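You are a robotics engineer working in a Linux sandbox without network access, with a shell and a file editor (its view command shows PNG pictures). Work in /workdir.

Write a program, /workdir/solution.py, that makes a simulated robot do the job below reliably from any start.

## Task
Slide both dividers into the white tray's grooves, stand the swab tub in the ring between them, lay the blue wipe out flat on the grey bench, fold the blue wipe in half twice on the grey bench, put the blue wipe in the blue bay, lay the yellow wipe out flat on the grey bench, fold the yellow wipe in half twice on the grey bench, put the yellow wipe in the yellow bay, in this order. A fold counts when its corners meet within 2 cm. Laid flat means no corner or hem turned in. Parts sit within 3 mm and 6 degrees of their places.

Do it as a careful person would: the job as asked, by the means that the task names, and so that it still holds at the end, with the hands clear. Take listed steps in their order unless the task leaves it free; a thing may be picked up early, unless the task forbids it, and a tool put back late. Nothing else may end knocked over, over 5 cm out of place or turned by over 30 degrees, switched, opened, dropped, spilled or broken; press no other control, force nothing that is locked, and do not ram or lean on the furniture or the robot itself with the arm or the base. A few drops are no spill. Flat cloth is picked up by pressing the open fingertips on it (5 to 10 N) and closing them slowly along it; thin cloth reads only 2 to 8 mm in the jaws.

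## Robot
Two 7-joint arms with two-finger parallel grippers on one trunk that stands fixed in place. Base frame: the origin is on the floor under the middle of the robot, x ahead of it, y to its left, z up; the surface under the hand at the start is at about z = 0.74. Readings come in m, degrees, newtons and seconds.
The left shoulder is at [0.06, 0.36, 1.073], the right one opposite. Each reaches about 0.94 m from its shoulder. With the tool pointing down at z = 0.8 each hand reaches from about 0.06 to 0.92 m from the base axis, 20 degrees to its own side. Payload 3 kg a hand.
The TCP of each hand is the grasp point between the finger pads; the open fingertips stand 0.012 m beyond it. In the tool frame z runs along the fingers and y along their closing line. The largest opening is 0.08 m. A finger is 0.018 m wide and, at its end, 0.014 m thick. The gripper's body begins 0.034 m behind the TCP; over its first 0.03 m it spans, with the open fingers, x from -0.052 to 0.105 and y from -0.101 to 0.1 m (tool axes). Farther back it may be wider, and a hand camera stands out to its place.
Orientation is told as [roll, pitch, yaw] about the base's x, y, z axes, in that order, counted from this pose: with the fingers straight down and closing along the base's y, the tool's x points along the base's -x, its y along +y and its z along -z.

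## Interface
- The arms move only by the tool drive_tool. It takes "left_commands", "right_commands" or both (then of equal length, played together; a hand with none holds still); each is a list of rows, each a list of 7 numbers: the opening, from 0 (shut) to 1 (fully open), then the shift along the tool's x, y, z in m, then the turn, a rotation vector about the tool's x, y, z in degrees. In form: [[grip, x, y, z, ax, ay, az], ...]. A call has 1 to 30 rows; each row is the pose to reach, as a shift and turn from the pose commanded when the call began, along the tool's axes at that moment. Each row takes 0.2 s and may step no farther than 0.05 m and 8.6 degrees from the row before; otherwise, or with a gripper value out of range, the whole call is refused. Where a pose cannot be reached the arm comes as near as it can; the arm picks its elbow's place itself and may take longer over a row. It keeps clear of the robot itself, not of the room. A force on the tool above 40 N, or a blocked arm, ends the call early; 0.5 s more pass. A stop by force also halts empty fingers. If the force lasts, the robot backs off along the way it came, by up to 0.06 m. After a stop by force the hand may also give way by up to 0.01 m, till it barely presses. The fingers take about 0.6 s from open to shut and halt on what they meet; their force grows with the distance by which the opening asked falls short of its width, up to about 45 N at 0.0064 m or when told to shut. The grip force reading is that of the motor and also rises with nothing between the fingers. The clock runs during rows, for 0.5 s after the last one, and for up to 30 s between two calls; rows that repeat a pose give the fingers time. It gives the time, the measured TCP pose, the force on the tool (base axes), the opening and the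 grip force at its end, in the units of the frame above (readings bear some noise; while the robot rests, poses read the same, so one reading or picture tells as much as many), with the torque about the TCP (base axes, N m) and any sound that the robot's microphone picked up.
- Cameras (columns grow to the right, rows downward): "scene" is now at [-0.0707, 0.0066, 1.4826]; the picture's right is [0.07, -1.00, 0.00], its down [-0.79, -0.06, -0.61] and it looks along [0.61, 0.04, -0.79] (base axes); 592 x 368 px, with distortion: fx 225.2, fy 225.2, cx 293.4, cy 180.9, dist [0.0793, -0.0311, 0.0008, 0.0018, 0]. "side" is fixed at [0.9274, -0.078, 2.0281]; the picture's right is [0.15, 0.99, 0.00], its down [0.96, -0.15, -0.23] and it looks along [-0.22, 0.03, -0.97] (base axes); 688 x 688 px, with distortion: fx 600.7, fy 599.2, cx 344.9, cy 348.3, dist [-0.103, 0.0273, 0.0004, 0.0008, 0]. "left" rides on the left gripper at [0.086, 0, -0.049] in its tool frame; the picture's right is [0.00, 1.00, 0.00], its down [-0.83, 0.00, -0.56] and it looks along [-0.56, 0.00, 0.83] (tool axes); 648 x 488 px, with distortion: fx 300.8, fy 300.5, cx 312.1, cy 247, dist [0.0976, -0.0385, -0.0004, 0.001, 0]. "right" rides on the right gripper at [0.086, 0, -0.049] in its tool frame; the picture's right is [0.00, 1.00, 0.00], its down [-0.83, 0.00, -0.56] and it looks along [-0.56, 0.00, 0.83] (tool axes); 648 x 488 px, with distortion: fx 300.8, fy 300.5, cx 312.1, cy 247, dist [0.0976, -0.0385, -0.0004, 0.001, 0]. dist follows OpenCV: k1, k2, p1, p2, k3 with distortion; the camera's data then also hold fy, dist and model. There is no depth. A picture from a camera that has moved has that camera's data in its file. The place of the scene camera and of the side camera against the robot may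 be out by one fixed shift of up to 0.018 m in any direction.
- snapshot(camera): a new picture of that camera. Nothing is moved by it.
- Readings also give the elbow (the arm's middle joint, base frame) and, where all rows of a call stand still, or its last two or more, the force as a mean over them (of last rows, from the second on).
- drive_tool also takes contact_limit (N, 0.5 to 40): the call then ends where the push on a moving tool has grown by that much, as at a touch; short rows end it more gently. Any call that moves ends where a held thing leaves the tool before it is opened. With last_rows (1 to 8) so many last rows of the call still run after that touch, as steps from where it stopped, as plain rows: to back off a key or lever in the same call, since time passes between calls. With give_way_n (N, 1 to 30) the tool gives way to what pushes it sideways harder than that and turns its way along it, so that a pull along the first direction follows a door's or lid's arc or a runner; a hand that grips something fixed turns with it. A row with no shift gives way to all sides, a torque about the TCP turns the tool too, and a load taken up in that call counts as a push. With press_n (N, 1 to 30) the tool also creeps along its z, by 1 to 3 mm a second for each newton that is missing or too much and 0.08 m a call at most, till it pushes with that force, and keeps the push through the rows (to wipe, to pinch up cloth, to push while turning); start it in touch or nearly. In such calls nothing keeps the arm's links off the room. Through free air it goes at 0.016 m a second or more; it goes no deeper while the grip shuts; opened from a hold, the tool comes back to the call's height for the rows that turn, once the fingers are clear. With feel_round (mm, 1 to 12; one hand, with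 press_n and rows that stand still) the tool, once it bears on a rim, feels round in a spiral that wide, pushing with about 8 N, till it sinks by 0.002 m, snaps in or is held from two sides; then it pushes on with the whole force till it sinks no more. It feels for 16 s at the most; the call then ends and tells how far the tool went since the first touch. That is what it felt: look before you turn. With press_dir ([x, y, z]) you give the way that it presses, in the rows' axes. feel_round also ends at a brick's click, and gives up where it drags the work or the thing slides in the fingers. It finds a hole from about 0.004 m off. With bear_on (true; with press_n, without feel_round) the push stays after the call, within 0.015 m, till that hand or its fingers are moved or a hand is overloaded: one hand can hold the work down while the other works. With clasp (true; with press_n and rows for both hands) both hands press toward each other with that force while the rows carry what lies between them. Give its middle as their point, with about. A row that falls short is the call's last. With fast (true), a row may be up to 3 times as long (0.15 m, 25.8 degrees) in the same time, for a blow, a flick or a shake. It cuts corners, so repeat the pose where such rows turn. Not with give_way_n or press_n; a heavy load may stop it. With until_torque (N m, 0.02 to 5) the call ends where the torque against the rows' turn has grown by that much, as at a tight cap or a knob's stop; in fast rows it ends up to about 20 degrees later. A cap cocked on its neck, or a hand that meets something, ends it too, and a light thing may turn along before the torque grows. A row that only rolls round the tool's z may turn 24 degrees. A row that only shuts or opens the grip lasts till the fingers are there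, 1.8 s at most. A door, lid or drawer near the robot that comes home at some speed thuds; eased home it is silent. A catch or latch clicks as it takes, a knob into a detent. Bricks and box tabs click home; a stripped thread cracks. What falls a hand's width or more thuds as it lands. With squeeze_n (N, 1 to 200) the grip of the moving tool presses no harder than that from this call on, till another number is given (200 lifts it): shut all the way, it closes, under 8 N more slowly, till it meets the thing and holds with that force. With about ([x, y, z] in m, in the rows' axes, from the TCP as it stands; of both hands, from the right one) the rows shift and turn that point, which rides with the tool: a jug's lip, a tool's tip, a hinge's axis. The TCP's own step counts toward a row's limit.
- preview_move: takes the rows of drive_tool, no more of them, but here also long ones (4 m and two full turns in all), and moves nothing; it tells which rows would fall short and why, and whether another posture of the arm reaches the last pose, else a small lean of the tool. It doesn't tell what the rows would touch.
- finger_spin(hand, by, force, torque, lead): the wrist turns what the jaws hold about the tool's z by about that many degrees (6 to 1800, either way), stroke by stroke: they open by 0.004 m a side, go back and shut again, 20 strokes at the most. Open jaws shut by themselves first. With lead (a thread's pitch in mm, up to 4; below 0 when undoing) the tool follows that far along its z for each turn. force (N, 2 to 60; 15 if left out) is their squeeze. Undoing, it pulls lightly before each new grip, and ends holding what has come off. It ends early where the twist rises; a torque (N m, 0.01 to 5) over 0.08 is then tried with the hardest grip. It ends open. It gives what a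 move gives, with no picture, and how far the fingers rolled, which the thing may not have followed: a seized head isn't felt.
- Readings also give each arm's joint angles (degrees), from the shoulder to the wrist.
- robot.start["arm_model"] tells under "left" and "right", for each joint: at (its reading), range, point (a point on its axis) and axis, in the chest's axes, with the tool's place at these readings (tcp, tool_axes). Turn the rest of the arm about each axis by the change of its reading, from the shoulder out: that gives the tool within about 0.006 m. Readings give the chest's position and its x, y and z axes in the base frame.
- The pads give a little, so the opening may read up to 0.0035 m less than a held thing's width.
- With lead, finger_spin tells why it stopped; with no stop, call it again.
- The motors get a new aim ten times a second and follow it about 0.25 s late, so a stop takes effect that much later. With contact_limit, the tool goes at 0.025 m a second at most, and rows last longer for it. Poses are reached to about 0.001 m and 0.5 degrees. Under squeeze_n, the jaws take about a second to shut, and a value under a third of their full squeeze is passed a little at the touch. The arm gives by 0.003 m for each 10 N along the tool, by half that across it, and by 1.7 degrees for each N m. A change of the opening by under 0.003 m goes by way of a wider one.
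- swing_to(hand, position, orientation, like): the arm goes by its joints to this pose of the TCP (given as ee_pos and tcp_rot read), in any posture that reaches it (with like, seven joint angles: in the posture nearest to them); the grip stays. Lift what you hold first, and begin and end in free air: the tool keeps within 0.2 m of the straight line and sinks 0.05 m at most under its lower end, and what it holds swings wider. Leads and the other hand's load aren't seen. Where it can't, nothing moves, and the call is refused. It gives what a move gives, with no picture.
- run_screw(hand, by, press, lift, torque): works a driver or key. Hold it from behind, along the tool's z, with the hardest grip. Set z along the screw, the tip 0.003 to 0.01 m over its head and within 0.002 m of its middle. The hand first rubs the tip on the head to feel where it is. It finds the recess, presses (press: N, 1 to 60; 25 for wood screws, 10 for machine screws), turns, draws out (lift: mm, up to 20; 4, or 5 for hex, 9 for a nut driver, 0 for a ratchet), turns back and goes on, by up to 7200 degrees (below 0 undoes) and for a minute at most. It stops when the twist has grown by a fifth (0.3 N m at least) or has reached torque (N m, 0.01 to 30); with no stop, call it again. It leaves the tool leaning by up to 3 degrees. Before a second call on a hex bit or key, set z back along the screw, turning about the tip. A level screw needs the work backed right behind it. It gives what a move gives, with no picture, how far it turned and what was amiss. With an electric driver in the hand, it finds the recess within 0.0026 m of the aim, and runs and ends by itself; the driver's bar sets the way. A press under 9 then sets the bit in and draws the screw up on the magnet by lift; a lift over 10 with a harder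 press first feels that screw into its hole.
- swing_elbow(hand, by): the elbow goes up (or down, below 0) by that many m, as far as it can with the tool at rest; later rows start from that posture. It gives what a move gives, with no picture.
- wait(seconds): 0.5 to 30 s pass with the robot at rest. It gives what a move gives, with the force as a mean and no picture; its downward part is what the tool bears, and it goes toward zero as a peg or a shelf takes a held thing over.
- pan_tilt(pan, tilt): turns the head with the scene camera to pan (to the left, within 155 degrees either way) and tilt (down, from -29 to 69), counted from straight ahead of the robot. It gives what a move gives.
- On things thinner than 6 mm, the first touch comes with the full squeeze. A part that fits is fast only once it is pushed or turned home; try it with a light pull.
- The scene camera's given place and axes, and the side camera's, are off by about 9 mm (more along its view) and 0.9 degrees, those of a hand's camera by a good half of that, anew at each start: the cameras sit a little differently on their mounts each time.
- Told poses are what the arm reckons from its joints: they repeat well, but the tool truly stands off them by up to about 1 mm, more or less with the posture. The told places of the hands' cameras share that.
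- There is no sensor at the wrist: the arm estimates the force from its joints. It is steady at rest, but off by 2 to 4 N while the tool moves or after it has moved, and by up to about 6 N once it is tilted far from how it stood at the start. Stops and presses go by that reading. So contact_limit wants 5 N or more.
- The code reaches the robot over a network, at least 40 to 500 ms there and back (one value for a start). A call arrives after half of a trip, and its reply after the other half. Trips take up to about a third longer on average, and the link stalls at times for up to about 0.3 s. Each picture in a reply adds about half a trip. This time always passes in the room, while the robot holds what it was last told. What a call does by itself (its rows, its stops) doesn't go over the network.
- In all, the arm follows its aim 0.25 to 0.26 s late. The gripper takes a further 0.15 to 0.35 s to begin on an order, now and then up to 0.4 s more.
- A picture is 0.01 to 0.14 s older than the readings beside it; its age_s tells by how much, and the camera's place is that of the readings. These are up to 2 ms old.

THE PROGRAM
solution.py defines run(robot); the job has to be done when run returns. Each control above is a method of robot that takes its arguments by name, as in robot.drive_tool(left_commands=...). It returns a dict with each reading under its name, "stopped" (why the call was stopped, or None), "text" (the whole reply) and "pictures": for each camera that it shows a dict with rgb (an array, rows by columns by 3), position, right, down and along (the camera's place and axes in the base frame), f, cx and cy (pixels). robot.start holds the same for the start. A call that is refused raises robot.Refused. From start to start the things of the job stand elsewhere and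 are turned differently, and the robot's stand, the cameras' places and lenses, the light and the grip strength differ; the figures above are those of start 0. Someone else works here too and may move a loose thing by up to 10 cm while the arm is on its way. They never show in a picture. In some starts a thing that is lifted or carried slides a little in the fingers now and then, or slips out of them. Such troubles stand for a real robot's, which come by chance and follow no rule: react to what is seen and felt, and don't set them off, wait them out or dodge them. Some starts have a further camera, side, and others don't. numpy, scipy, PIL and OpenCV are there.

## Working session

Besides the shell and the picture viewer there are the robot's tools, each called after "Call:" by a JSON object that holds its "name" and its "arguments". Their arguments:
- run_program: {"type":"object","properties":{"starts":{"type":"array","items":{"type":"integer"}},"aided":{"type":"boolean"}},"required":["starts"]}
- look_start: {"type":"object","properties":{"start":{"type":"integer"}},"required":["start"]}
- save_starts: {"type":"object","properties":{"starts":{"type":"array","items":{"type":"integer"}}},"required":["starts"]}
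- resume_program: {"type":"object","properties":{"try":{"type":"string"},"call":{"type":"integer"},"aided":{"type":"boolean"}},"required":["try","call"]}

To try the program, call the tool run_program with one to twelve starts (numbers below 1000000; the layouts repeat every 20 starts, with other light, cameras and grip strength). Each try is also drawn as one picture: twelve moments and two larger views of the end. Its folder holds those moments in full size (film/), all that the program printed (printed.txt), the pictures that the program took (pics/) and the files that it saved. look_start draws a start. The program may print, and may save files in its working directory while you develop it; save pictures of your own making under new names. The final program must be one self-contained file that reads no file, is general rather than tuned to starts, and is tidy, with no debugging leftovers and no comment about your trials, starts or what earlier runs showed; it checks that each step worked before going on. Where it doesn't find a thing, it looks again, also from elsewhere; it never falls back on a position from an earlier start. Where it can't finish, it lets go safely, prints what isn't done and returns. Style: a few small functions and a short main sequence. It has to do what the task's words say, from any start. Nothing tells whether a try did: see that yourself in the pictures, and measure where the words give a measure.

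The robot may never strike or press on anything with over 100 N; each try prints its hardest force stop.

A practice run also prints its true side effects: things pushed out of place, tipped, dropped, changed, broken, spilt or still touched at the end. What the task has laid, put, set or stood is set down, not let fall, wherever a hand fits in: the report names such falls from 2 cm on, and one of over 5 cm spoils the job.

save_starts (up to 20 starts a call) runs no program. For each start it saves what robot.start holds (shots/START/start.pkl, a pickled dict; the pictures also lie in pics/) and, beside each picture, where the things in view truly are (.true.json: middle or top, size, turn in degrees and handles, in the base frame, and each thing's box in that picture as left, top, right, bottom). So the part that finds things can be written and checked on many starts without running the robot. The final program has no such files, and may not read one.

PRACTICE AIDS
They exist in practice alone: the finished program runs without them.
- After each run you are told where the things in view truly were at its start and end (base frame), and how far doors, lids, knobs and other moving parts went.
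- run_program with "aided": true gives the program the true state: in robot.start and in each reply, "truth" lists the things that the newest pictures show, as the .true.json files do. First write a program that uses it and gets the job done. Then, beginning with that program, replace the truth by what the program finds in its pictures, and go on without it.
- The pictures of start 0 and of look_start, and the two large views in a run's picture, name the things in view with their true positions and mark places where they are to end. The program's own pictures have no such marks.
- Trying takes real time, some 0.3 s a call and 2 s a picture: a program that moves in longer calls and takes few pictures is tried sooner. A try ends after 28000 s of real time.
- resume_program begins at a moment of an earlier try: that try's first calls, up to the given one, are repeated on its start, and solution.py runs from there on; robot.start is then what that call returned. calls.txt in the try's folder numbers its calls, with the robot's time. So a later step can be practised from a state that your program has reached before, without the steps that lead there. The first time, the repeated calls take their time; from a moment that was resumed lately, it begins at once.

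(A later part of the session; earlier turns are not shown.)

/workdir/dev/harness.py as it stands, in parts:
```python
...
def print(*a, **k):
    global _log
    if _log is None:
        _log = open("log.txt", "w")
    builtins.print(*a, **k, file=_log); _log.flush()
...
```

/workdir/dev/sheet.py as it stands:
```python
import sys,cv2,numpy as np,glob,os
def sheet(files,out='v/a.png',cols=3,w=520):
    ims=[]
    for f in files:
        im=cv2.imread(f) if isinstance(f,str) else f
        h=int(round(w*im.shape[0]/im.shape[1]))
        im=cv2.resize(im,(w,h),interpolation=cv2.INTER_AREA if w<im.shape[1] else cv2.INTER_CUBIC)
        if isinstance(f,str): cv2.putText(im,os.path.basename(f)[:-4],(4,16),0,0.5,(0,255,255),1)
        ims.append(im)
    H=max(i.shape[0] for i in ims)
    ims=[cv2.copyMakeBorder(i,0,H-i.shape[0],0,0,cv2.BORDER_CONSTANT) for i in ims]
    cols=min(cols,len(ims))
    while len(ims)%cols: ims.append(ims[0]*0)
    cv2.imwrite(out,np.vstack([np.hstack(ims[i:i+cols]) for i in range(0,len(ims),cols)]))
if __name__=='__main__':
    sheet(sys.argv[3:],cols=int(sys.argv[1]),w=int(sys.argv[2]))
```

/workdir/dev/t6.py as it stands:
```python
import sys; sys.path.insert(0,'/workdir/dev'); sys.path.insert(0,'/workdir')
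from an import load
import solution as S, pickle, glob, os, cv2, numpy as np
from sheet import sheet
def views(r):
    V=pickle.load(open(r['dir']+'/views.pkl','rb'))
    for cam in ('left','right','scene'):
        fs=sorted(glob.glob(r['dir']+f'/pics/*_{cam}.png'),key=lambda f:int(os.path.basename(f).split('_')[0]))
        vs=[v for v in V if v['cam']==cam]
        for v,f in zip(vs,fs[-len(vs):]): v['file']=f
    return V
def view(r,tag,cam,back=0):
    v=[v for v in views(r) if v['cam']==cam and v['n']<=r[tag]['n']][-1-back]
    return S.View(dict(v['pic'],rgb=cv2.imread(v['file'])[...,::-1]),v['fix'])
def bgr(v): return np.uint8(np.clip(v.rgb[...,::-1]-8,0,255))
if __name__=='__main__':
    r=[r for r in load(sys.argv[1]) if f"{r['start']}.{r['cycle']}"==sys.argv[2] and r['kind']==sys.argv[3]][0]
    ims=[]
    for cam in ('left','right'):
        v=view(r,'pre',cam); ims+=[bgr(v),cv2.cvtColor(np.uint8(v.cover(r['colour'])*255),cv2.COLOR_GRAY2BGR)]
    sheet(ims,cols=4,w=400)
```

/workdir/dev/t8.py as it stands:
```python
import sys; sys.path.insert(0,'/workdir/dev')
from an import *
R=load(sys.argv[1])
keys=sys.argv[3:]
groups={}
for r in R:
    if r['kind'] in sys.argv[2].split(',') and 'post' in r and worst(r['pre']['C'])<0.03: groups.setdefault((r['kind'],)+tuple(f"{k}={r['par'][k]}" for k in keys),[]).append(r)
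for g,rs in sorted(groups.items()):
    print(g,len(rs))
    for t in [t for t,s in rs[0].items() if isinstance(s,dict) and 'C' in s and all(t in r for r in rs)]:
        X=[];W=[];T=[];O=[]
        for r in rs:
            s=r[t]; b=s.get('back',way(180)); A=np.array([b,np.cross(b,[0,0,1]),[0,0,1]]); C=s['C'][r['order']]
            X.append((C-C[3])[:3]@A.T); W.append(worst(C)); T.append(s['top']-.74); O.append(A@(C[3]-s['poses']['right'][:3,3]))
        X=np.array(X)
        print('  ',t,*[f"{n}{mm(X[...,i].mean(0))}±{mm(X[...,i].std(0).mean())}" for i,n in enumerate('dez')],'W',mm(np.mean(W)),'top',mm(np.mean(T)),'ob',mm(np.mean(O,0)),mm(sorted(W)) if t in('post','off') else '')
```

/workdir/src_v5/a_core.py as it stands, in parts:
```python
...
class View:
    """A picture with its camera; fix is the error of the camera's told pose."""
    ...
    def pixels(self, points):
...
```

```bash
cd /workdir; cat > dev/fl.py <<'EOF'
import sys,glob,re
for f in sorted(glob.glob(f'/workdir/runs/{sys.argv[1]}*/events.txt')):
    o=[]
    for l in open(f):
        w=l.split()
        if 'see#' in l: o.append(str(int(round(100*float(w[3])))))
        elif w[0]=='even?': continue
        elif w[0]=='CYCLE': o.append('\n   ')
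        else: o.append({'scrape':'c','slide':'l','fetch':'f','shake':'S','missed':'m'}.get(w[0],'['+w[0]+']'))
    print(f.split('start')[1].split('/')[0],' '.join(o).replace(' c ','c').replace(' l ','l').replace(' S ','S').replace(' f ','f'))
EOF
python3 dev/fl.py 047; python3 dev/t8.py 047 hop,bay h | grep -v "held\|open"
```

```text
123 
    32f67c95c98l96c98 51l51 27 26 
    43f84c86c99 51l51 27 26 
    [back] 38S58c96c97c96c98 48 [BAD1] 48S35c35 mS36S29c33c53c64c71c87c98 50l50 26 26
124 
    36f52c57c59c65c99 51l51 27 26 
    43f79c89c100 51l51 26 26 
    [back] 36S37S35c36 mS36 mS37 mS36S35S28c31c34c35S33c51c77c90c87c97l97 50l51 27 27 [BAD3] 27 [BAD3] 27S30c30 mS30S47c55c55S37c54c73c78c97l91c96c94c96c96c96c97 50l50 26 27 [BAD3] 27 [BAD3] 27S31c33c36c35S43c45c45S44S40c50c69c90c98c98 50l50 27 26 [BAD3] 26 [BAD3]
125 
    36f40c76c96c99 51l50 27 26 
    41f80c98 51l51 26 26 
    [back] 28S44c44S37c50c55c58c58S34c36c36 mS36S55c73c94c98l93c98 50l50l50 26 25 [BAD3] 25 [BAD3] 25S43c48c53c64c64c62c64c64c62c61c59c63c63c61c59c62c61c61c59 c
126 
    35f37c83c98c98l94c98 50l50l50 28 27 [BAD3] 31 [BAD3] 31S51c59c94c95c95c96 50l50 27 27 
    37f78c98 50l50 28 28 [BAD3] 28 [BAD3] 28S35c36S33c33 mS33 mS33S35c42c44c45S34c36c38c42c46c47S41c70c78 c
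127 
    37f44c75c100l99 51l52 27 26 
    41f80c86c100 51l52 27 25 
    [back] 40S32c34c35S29c33c39c62c93c97l97 51l51 26 26
128 
    35f64c90c99l97c99 51l51 28 26 
    41f81c84c100 51l51 27 26 
    [back]
129 
    33f33S29c29 mS29 mS29 mS29S39c47c48S32c50c65c66c67c66c66c66c66c66 c
131 
    30f45c64c80c99l91c98 51l51 27 26 
    35f79c94c99 50l51 m 51 [BAD2] 51S52c93c98l97 50l51 27 26 
   
134 
    33f47c61c80c91c101 51l51 27 27 
    40f97c97c100 51l51 27 26 
    [back] 20S51c54c55 mS54 mS55S40c42c43S37c45c47c47S28c36c39c44c44S28c30 c
135 
    33f40f41S50c73c82c89c96 49l50 27 26 
    46f78c84c97 50 [BAD1] 50 mS49 mS49 mS49 mS49S40c45c46S22c23S31c35c39c44c48c48 mS49 mS49 mS48S45 c
140 
    30f41c44c45S39c51c51S27c28S31c32 mS32S30c34c44c46c46S31c32S32 S
153 
    34f65c95c99l97 51l51 27 25 
    42f82c97c100 51l51 26 26 
    [back] 38S44c45S39c41c42S37c48c73c99c100l98 52l51 27 26
('bay', 'h=0.004') 6
   pre d[1,2,4]±2 e[0,-4,-5]±6 z[11,6,4]±2 W 13 top 16 ob [78,-50,-204] 
   shut d[8,4,6]±3 e[0,-1,0]±3 z[24,11,8]±4 W 26 top 35 ob [10,0,-9] 
   down d[7,4,6]±4 e[3,0,-1]±3 z[25,13,9]±4 W 26 top 45 ob [8,1,-11] 
   off d[4,3,4]±3 e[-2,-4,-4]±5 z[20,10,8]±3 W 21 top 29 ob [77,3,-86] [16,19,20,23,24,25]
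   post d[1,2,1]±6 e[1,-1,0]±10 z[11,5,4]±2 W 16 top 21 ob [94,-1,-248] [8,14,15,15,16,27]
('bay', 'h=0.02') 6
   pre d[1,2,3]±5 e[-7,-11,-10]±7 z[9,6,4]±4 W 18 top 19 ob [78,-42,-203] 
   shut d[6,5,5]±6 e[-1,-2,1]±2 z[21,10,7]±7 W 24 top 35 ob [9,1,-7] 
   down d[7,7,6]±7 e[2,1,0]±3 z[21,12,7]±7 W 25 top 58 ob [7,0,-7] 
   off d[4,3,5]±9 e[-1,-4,-5]±9 z[17,10,6]±4 W 22 top 29 ob [83,3,-88] [16,17,18,23,26,31]
   post d[-1,1,3]±4 e[-3,-6,-7]±6 z[10,5,4]±3 W 15 top 21 ob [101,4,-248] [13,13,15,17,17,17]
('bay', 'h=0.042') 8
   pre d[-3,-2,0]±3 e[-2,-4,-7]±5 z[11,7,4]±4 W 16 top 18 ob [78,-47,-203] 
   shut d[2,0,3]±6 e[-1,-4,-3]±3 z[22,14,9]±6 W 25 top 36 ob [16,1,-6] 
   down d[2,2,5]±8 e[2,-2,-3]±4 z[27,18,12]±7 W 30 top 82 ob [13,1,-10] 
   off d[9,7,9]±8 e[2,1,-4]±9 z[21,11,5]±8 W 28 top 44 ob [76,3,-86] [13,20,22,29,32,32,36,36]
   post d[7,8,11]±9 e[-2,-5,-5]±9 z[9,6,3]±4 W 21 top 27 ob [91,6,-247] [12,16,18,19,21,24,25,32]
('hop', 'h=0.004') 10
   pre d[1,0,5]±4 e[-11,-16,-13]±7 z[6,3,1]±4 W 22 top 21 ob [82,-45,-202] 
   shut d[2,0,3]±7 e[-3,-2,-1]±3 z[23,13,7]±8 W 25 top 35 ob [10,1,-10] 
   down d[2,0,4]±7 e[-3,-2,-1]±3 z[22,13,8]±8 W 25 top 40 ob [10,1,-10] 
   off d[0,0,4]±6 e[0,-3,-1]±6 z[17,11,7]±7 W 22 top 27 ob [74,0,-93] [15,16,16,20,21,22,23,27,27,28]
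   post d[-3,-1,3]±5 e[-6,-8,-7]±7 z[9,6,4]±4 W 18 top 17 ob [75,-45,-203] [9,11,13,13,13,21,22,23,25,30]
('hop', 'h=0.02') 6
   pre d[4,3,5]±2 e[-8,-15,-11]±5 z[6,3,2]±2 W 17 top 21 ob [82,-46,-203] 
   shut d[7,3,4]±3 e[-4,-2,0]±3 z[25,12,11]±4 W 26 top 35 ob [8,0,-9] 
   down d[7,3,4]±3 e[-5,-2,0]±3 z[25,13,12]±4 W 27 top 55 ob [8,0,-9] 
   off d[-1,-1,0]±3 e[-4,-6,-5]±6 z[21,11,10]±6 W 22 top 25 ob [79,1,-92] [14,17,20,25,26,30]
   post d[0,0,1]±2 e[-5,-9,-7]±5 z[10,6,5]±3 W 14 top 17 ob [78,-48,-204] [10,11,13,14,17,17]
('hop', 'h=0.042') 9
   pre d[-2,-2,-2]±6 e[-2,-12,-14]±9 z[9,5,3]±4 W 23 top 22 ob [84,-51,-203] 
   shut d[0,1,-1]±7 e[-2,-2,-1]±2 z[19,12,8]±7 W 22 top 33 ob [7,1,-9] 
   down d[-2,1,-1]±7 e[-2,-2,-1]±3 z[20,13,8]±7 W 24 top 73 ob [7,1,-9] 
   off d[-3,-2,-1]±4 e[-1,-6,-9]±10 z[16,9,6]±4 W 22 top 25 ob [86,7,-93] [15,17,20,22,22,23,24,27,30]
   post d[-4,-1,0]±4 e[-1,-6,-9]±9 z[13,7,5]±3 W 20 top 21 ob [85,-44,-203] [12,15,18,20,20,21,22,25,25]
```

```bash
cd /workdir; cat > dev/flp.py <<'EOF'
from t6 import *
import re
ims=[]
for spec in sys.argv[2:]:
    st,a,b=spec.split(':'); d=glob.glob(f'/workdir/runs/{sys.argv[1]}_start{st}')[0]
    V=views(dict(dir=d)); L=[l for l in open(d+'/events.txt') if 'even?' not in l]
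    seen=[(int(re.search(r'#(\d+)',l)[1]),l.split()[3],' '.join(L[i+1].split()[:2]) if i+1<len(L) else '') for i,l in enumerate(L) if 'see#' in l]
    for k,share,act in seen[int(a):int(b) if b else None]:
        v=V[k]; vw=S.View(dict(v['pic'],rgb=cv2.imread(v['file'])[...,::-1]),v['fix'])
        g=np.indices((300,300))*0.00115
        P=np.dstack([0.575-g[0],0.185-g[1],np.full((300,300),0.745)])
        im=cv2.remap(bgr(vw),np.float32(vw.pixels(P)),None,cv2.INTER_CUBIC)
        im=np.uint8(np.clip(im*(190/np.percentile(im,97)),0,255))
        cv2.putText(im,f"{st} {share} {act}",(4,16),0,0.55,(255,255,255),1); ims.append(im)
sheet(ims,cols=10,w=196)
EOF
cd dev; python3 flp.py 047 129:0:20 140:0:20 125:-18:-8
```

```text
/workdir/dev/flp.py:13: RuntimeWarning: divide by zero encountered in scalar divide
  im=np.uint8(np.clip(im*(190/np.percentile(im,97)),0,255))
/workdir/dev/flp.py:13: RuntimeWarning: invalid value encountered in multiply
  im=np.uint8(np.clip(im*(190/np.percentile(im,97)),0,255))
/workdir/dev/flp.py:13: RuntimeWarning: invalid value encountered in cast
  im=np.uint8(np.clip(im*(190/np.percentile(im,97)),0,255))
```

View /workdir/v/a.png

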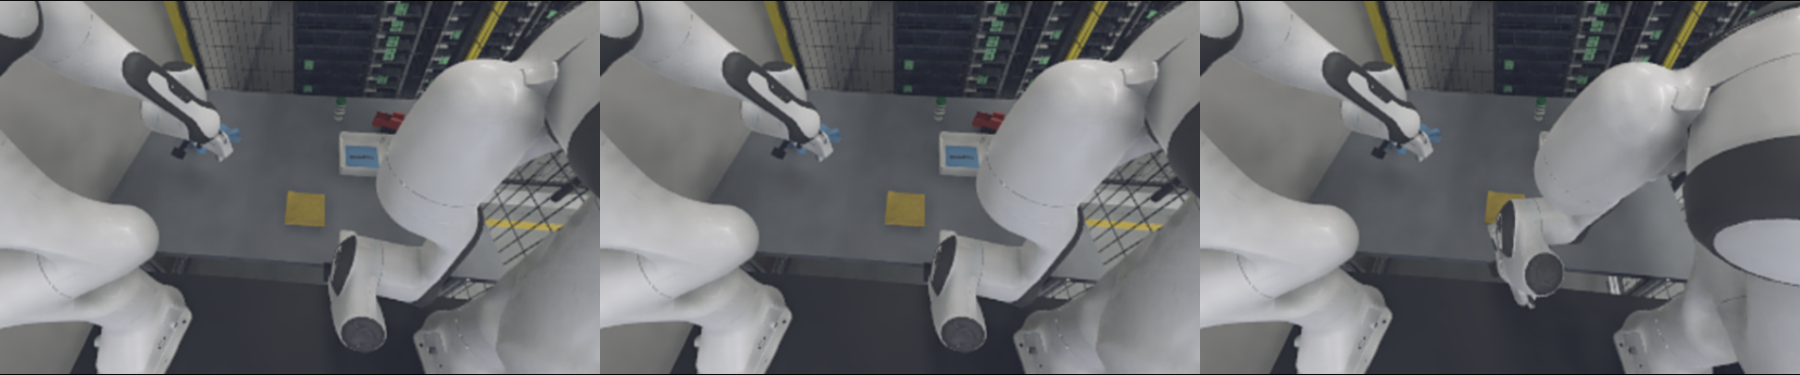

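```bash
cd /workdir; grep -n "v/a.png" dev/sheet.py; sed -i "s#\(['\"]\)v/a.png#\1/workdir/v/a.png#" dev/sheet.py; python3 dev/flp.py 047 129:1:20 140:1:20 125:-20:-8 2>/dev/null
```

```text
2:def sheet(files,out='v/a.png',cols=3,w=520):
```

View /workdir/v/a.png

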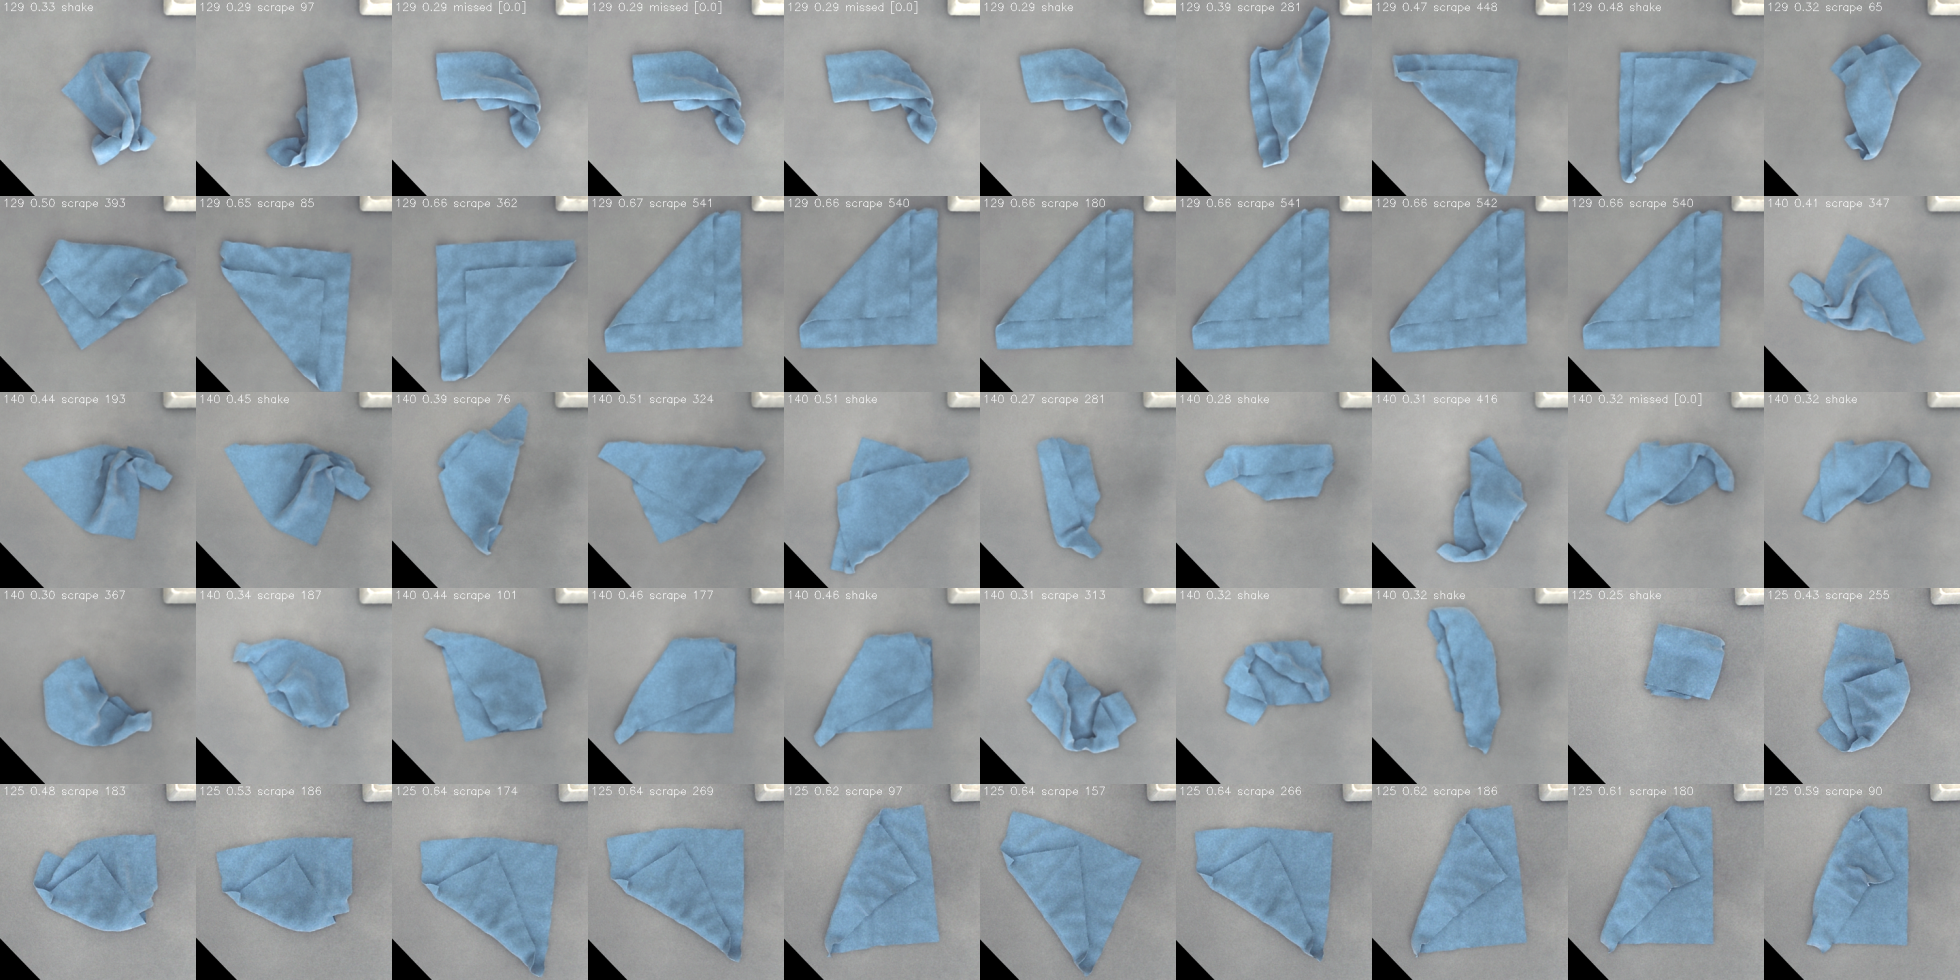

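```bash
cd /workdir && cat mk.sh && wc -l src/*.py && cat src/a_core.py
```

```text
#!/bin/bash
cd /workdir; cat src/[a-y]_*.py dev/harness.py $(for f in "$@"; do echo dev/$f; done) > solution.py; python3 -m py_compile solution.py; date
  304 src/a_core.py
  223 src/b_parts.py
   74 src/c_see.py
  241 src/d_cloth.py
  152 src/e_fold.py
  994 total
"""Stocks a cleaning-kit tray: two dividers, a swab tub and two folded wipes."""
from collections import namedtuple
from itertools import combinations, permutations, product

import cv2
import numpy as np
from scipy.ndimage import gaussian_filter1d, minimum_filter1d
from scipy.optimize import least_squares
from scipy.spatial import ConvexHull
from scipy.spatial.transform import Rotation

HANDS = ("left", "right")
SIDE = {"left": 1, "right": -1}
SHOULDER = {hand: np.array([0.06, 0.36 * SIDE[hand], 1.073]) for hand in HANDS}
UP = np.array([0.0, 0.0, 1.0])
BENCH = 0.74            # height of the bench top
FINGERTIP = 0.012       # fingertips beyond the TCP
OPEN = 0.08             # largest opening of a hand


class Failed(Exception):
    """A step that could not be done."""


# ---------------------------------------------------------------- geometry

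def unit(v):
    return np.asarray(v, float) / (np.linalg.norm(v, axis=-1, keepdims=True) + 1e-12)


def gap(a, b):
    return np.linalg.norm(np.asarray(a)[..., :2] - np.asarray(b)[..., :2], axis=-1)


def heading(v):
    return np.degrees(np.arctan2(v[1], v[0]))


def way(angle):
    return np.array([np.cos(np.radians(angle)), np.sin(np.radians(angle)), 0.0])


def wrap(angle, period=360):
    return (angle + period / 2) % period - period / 2


def at_height(p, z):
    return np.array([p[0], p[1], z], float)


def frame(position, yaw=0.0, pitch=0.0, roll=0.0):
    pose = np.eye(4)
    pose[:3, :3] = Rotation.from_euler("xyz", [roll, pitch, yaw], degrees=True).as_matrix()
    pose[:3, 3] = position
    return pose


FINGERS_DOWN = np.diag([-1.0, 1.0, -1.0, 1.0])


def tool(position, yaw=0.0, pitch=0.0, roll=0.0):
    """A pose of the TCP; with no angles its fingers point down and close along y."""
    return frame(position, yaw, pitch, roll) @ FINGERS_DOWN


def shifted(pose, by):
    return frame(by) @ pose


def nudged(pose, by):
    """The pose shifted and turned (rotation vector) in its own axes."""
    change = frame(by[:3])
    change[:3, :3] = Rotation.from_rotvec(by[3:]).as_matrix()
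    return pose @ change


def placed(pose, points):
    return np.asarray(points, float) @ pose[:3, :3].T + pose[:3, 3]


def box(xs, ys, zs):
    return np.array(list(product(xs, ys, zs)), float)


def disc(radius, z=0.0, count=32):
    turn = np.linspace(0, 2 * np.pi, count, endpoint=False)
    return np.c_[radius * np.cos(turn), radius * np.sin(turn), np.full(count, z)]


# ---------------------------------------------------------------- pictures

CONTRAST = {"blue": (-1, 0, 1), "yellow": (0.5, 0.5, -1), "red": (1, -1, 0), "green": (-0.5, 1, -0.5)}


class View:
    """A picture with its camera; fix is the error of the camera's told pose."""

    def __init__(self, picture, fix):
        self.lens = np.array([[picture["f"], 0, picture["cx"]],
                              [0, picture.get("fy", picture["f"]), picture["cy"]], [0, 0, 1.0]])
        self.dist = np.asarray(picture.get("dist", np.zeros(5)), float)
        self.told = frame(picture["position"])
        axes = np.array([picture["right"], picture["down"], picture["along"]], float).T
        self.told[:3, :3] = Rotation.from_matrix(axes).as_matrix()
        self.pose = nudged(self.told, fix)
        rgb = np.asarray(picture["rgb"], np.float32) + 8
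        ratios = (rgb / rgb[..., 1:2])[::4, ::4].reshape(-1, 3)
        greys = ratios[np.ptp(ratios, axis=1) < 0.25]
        self.rgb = rgb / np.median(greys if len(greys) else ratios, axis=0)

    def rays(self, pixels):
        flat = cv2.undistortPointsIter(np.asarray(pixels, float).reshape(-1, 1, 2), self.lens,
                                       self.dist, None, None, (3, 30, 1e-6))[:, 0]
        return np.c_[flat, np.ones(len(flat))]

    def on_plane(self, pixels, z):
        eye, ways = self.pose[:3, 3], self.rays(pixels) @ self.pose[:3, :3].T
        return eye + ways * ((z - eye[2]) / np.minimum(ways[:, 2:], -0.05))

    def pixels(self, points):
        seen = placed(np.linalg.inv(self.pose), points)
        x, y = np.moveaxis(seen[..., :2] / np.maximum(seen[..., 2:], 1e-3), -1, 0)
        k1, k2, p1, p2, k3 = self.dist
        r = np.minimum(x * x + y * y, 2.5)
        bend = 1 + r * (k1 + r * (k2 + r * k3))
        bent = np.stack([x * bend + 2 * p1 * x * y + p2 * (r + 2 * x * x),
                         y * bend + 2 * p2 * x * y + p1 * (r + 2 * y * y)], -1)
        return bent * np.diag(self.lens)[:2] + self.lens[:2, 2]

    def mask(self, colour):
        light = np.log(cv2.GaussianBlur(self.rgb, (0, 0), 0.8))
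        red, blue = light[..., 0] - light[..., 1], light[..., 2] - light[..., 1]
        return {"blue": (blue - red > 0.18) & (blue > 0.02) & (red < -0.04),
                "yellow": (blue < -0.2) & (red > -0.04) & (red < -blue),
                "red": red - np.abs(blue) > 0.22,
                "green": (red < -0.22) & (blue < -0.1)}[colour]

    def cover(self, colour):
        """How much of each pixel the colour fills, from 0 to 1."""
        tint = cv2.GaussianBlur(self.rgb @ np.float32(CONTRAST[colour]) / self.rgb.sum(2), (0, 0), 0.8)
        mask = self.mask(colour)
        full = np.median(tint[mask]) if mask.any() else 1.0
        return np.float32(np.clip(tint / full, 0, 1) * cv2.dilate(np.uint8(mask), np.ones((3, 3))))

    def blobs(self, colour, least=12):
        """The connected patches of a colour as masks, the largest first."""
        _, labels, stats, _ = cv2.connectedComponentsWithStats(self.mask(colour).astype(np.uint8))
        order = 1 + np.argsort(-stats[1:, cv2.CC_STAT_AREA])
        return [labels == k for k in order[:12] if stats[k, cv2.CC_STAT_AREA] >= least]

    def middle(self, blob, z):
        return self.on_plane(np.argwhere(blob).mean(0)[::-1], z)[0]

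    def area(self, blob, z):
        return cv2.contourArea(np.float32(self.on_plane(outline(blob), z)[:, :2]))

    def edge(self, blob, colour):
        """Rays through the outline of a patch, to a fraction of a pixel."""
        rim = outline(blob)
        along = unit(np.roll(rim, -3, 0) - np.roll(rim, 3, 0))
        outward = np.c_[-along[:, 1], along[:, 0]]
        probes = (rim[:, None] + np.linspace(-3, 3, 25)[:, None] * outward[:, None]).astype(np.float32)
        profile = cv2.remap(self.rgb @ np.float32(CONTRAST[colour]), probes, None, cv2.INTER_LINEAR)
        profile -= profile[:, -3:].mean(1, keepdims=True)
        step = np.maximum(profile[:, :3].mean(1), 1e-3)
        offset = np.clip(profile / step[:, None], 0, 1).sum(1) / 4 - 3.125
        keep = (rim > 4).all(1) & (rim < np.array(blob.shape[::-1]) - 5).all(1) & (step > np.median(step) / 2)
        return self.rays(rim + offset[:, None] * outward)[keep][::2]


def outline(mask):
    contours = cv2.findContours(mask.astype(np.uint8), cv2.RETR_EXTERNAL, cv2.CHAIN_APPROX_NONE)[0]
    return max(contours, key=cv2.contourArea)[:, 0].astype(float)


def misfit(camera, rays, solids):
    """By how many pixels each ray passes outside the silhouette of convex solids."""
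    gaps = []
    for solid in solids:
        seen = placed(np.linalg.inv(camera), solid)
        sides = ConvexHull(seen[:, :2] / np.maximum(seen[:, 2:], 0.01), qhull_options="QJ").equations
        gaps.append((rays @ sides.T).max(1))
    return 300 * np.min(gaps, axis=0)


def solve(residuals, spread):
    """Robust fit of parameters expected within spread of zero; gives them and the share that fits."""
    spread = np.asarray(spread, float)
    x = np.ones(len(spread))
    for scale in (8.0, 2.0, 0.7):
        x = least_squares(lambda x: np.r_[residuals((x - 1) * spread), x - 1], x, loss="cauchy",
                          f_scale=scale, diff_step=1e-4, max_nfev=15, ftol=1e-4).x
    return (x - 1) * spread, np.mean(np.abs(residuals((x - 1) * spread)) < 1.5)


# ---------------------------------------------------------------- the robot

class Rig:
    """The robot, moved by poses in the base frame."""

    def __init__(self, robot):
        self.robot = robot
        self.state = robot.start
        self.fix = {camera: np.zeros(6) for camera in HANDS + ("scene",)}
        self.opening = {hand: min(self.width(hand), OPEN) for hand in HANDS}

    def pose(self, hand):
        roll, pitch, yaw = self.state[hand + "_tcp_rot"]
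        return tool(self.state[hand + "_ee_pos"], yaw, pitch, roll)

    def place(self, hand):
        return self.pose(hand)[:3, 3]

    def width(self, hand):
        return self.state[hand + "_gripper_width"]

    def force(self, hand):
        return np.array(self.state[hand + "_force"])

    def look(self, camera):
        return View(self.robot.snapshot(camera=camera)["pictures"][camera], self.fix[camera])

    def follow(self, *stations, step=0.04, **options):
        """Leads the hands through stations, each a pose for every hand; gives why it stopped early, if it did."""
        marks = {hand: np.array([coordinates(hand, pose) for pose in [self.pose(hand), *(s[hand] for s in stations)]])
                 for hand in stations[0]}
        legs = np.abs(np.diff(list(marks.values()), axis=1))
        counts = np.maximum(np.linalg.norm(legs[..., :3], axis=2) / step, legs[..., 3:].sum(2) / 8.4)
        ends = np.r_[0, np.cumsum(np.maximum(1, np.ceil(counts.max(0))))]
        rows = {hand: [tool(c[:3], *c[3:]) for c in
                       np.transpose([np.interp(np.arange(ends[-1] + 1), ends, m) for m in marks[hand].T])]
                for hand in marks}
        for first in range(0, int(ends[-1]), 30):
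            commands = {hand + "_commands": [row(self.opening[hand], poses[first], pose)
                                             for pose in poses[first + 1:first + 31]]
                        for hand, poses in rows.items()}
            self.state = self.robot.drive_tool(**commands, **options)
            if self.state["stopped"]:
                break
        return self.state["stopped"]

    def move(self, hand, *poses, **options):
        return self.follow(*({hand: pose} for pose in poses), **options)

    def grip(self, hands, opening, rows=1, **options):
        """Brings the fingers of the hands to an opening, over so many rows."""
        commands = {}
        for hand in hands:
            widths = np.linspace(self.opening[hand], opening, rows + 1)[1:]
            commands[hand + "_commands"] = [row(width, np.eye(4), np.eye(4)) for width in widths]
            self.opening[hand] = opening
        self.state = self.robot.drive_tool(**commands, **options)

    def travel(self, hand, pose, clear=0.15):
        """Goes to a pose by way of a height that is clear of the things on the bench."""
        ends = [self.pose(hand), pose]
        over = [shifted(end, UP * max(0.0, BENCH + clear - end[2, 3])) for end in ends]
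        stopped = self.move(hand, *over, pose)
        return not stopped and np.linalg.norm(self.place(hand) - pose[:3, 3]) < 0.006


def coordinates(hand, pose):
    """Position, yaw, pitch and roll of a tool pose, the yaw within the wrist's range."""
    roll, pitch, yaw = Rotation.from_matrix((pose @ FINGERS_DOWN)[:3, :3]).as_euler("xyz", degrees=True)
    middle = -55 * SIDE[hand]
    return np.r_[pose[:3, 3], middle + wrap(yaw - middle), pitch, roll]


def row(opening, start, pose):
    change = np.linalg.inv(start) @ pose
    turn = Rotation.from_matrix(change[:3, :3]).as_rotvec(degrees=True)
    return np.r_[np.clip(opening / OPEN, 0, 1), change[:3, 3], turn].tolist()


def viewpoint(target, distance, yaw, pitch):
    """The tool pose whose camera looks at the target from that far."""
    pose = tool(target, yaw, pitch)
    return pose @ frame(-np.array([0.086, 0, -0.049]) - distance * np.array([-0.563, 0, 0.826]))


def stretch(hand, pose):
    """Distance from the shoulder to the wrist; the arm is straight at 0.72."""
    axis = pose[:3, 2]
    arm = pose[:3, 3] - 0.207 * axis - SHOULDER[hand]
    return np.linalg.norm(arm - 0.088 * unit(arm - (arm @ axis) * axis))


def reaching(hand, position, yaw, rise=0.1):
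    """The most upright tool pose at a position from which the hand can still rise."""
    for lean in range(0, 55, 5):
        pose = tool(position, yaw, -lean)
        if max(stretch(hand, pose), stretch(hand, shifted(pose, rise * UP))) < 0.69 + lean / 2000:
            break
    return pose


def overlook(hand, target, distance):
    """The steepest pose in reach that shows the target in the part of the picture that the fingers leave free."""
    for pitch in np.arange(np.interp(gap(target, SHOULDER[hand]), (0.36, 0.48), (40, 20)), -35, -5):
        pose = tool(target, heading(target - SHOULDER[hand]), pitch)
        pose = pose @ frame(-np.array([0.086, 0, -0.049]) - distance * np.array([-0.375, 0, 0.927]))
        if stretch(hand, pose) < 0.68:
            break
    return pose
```

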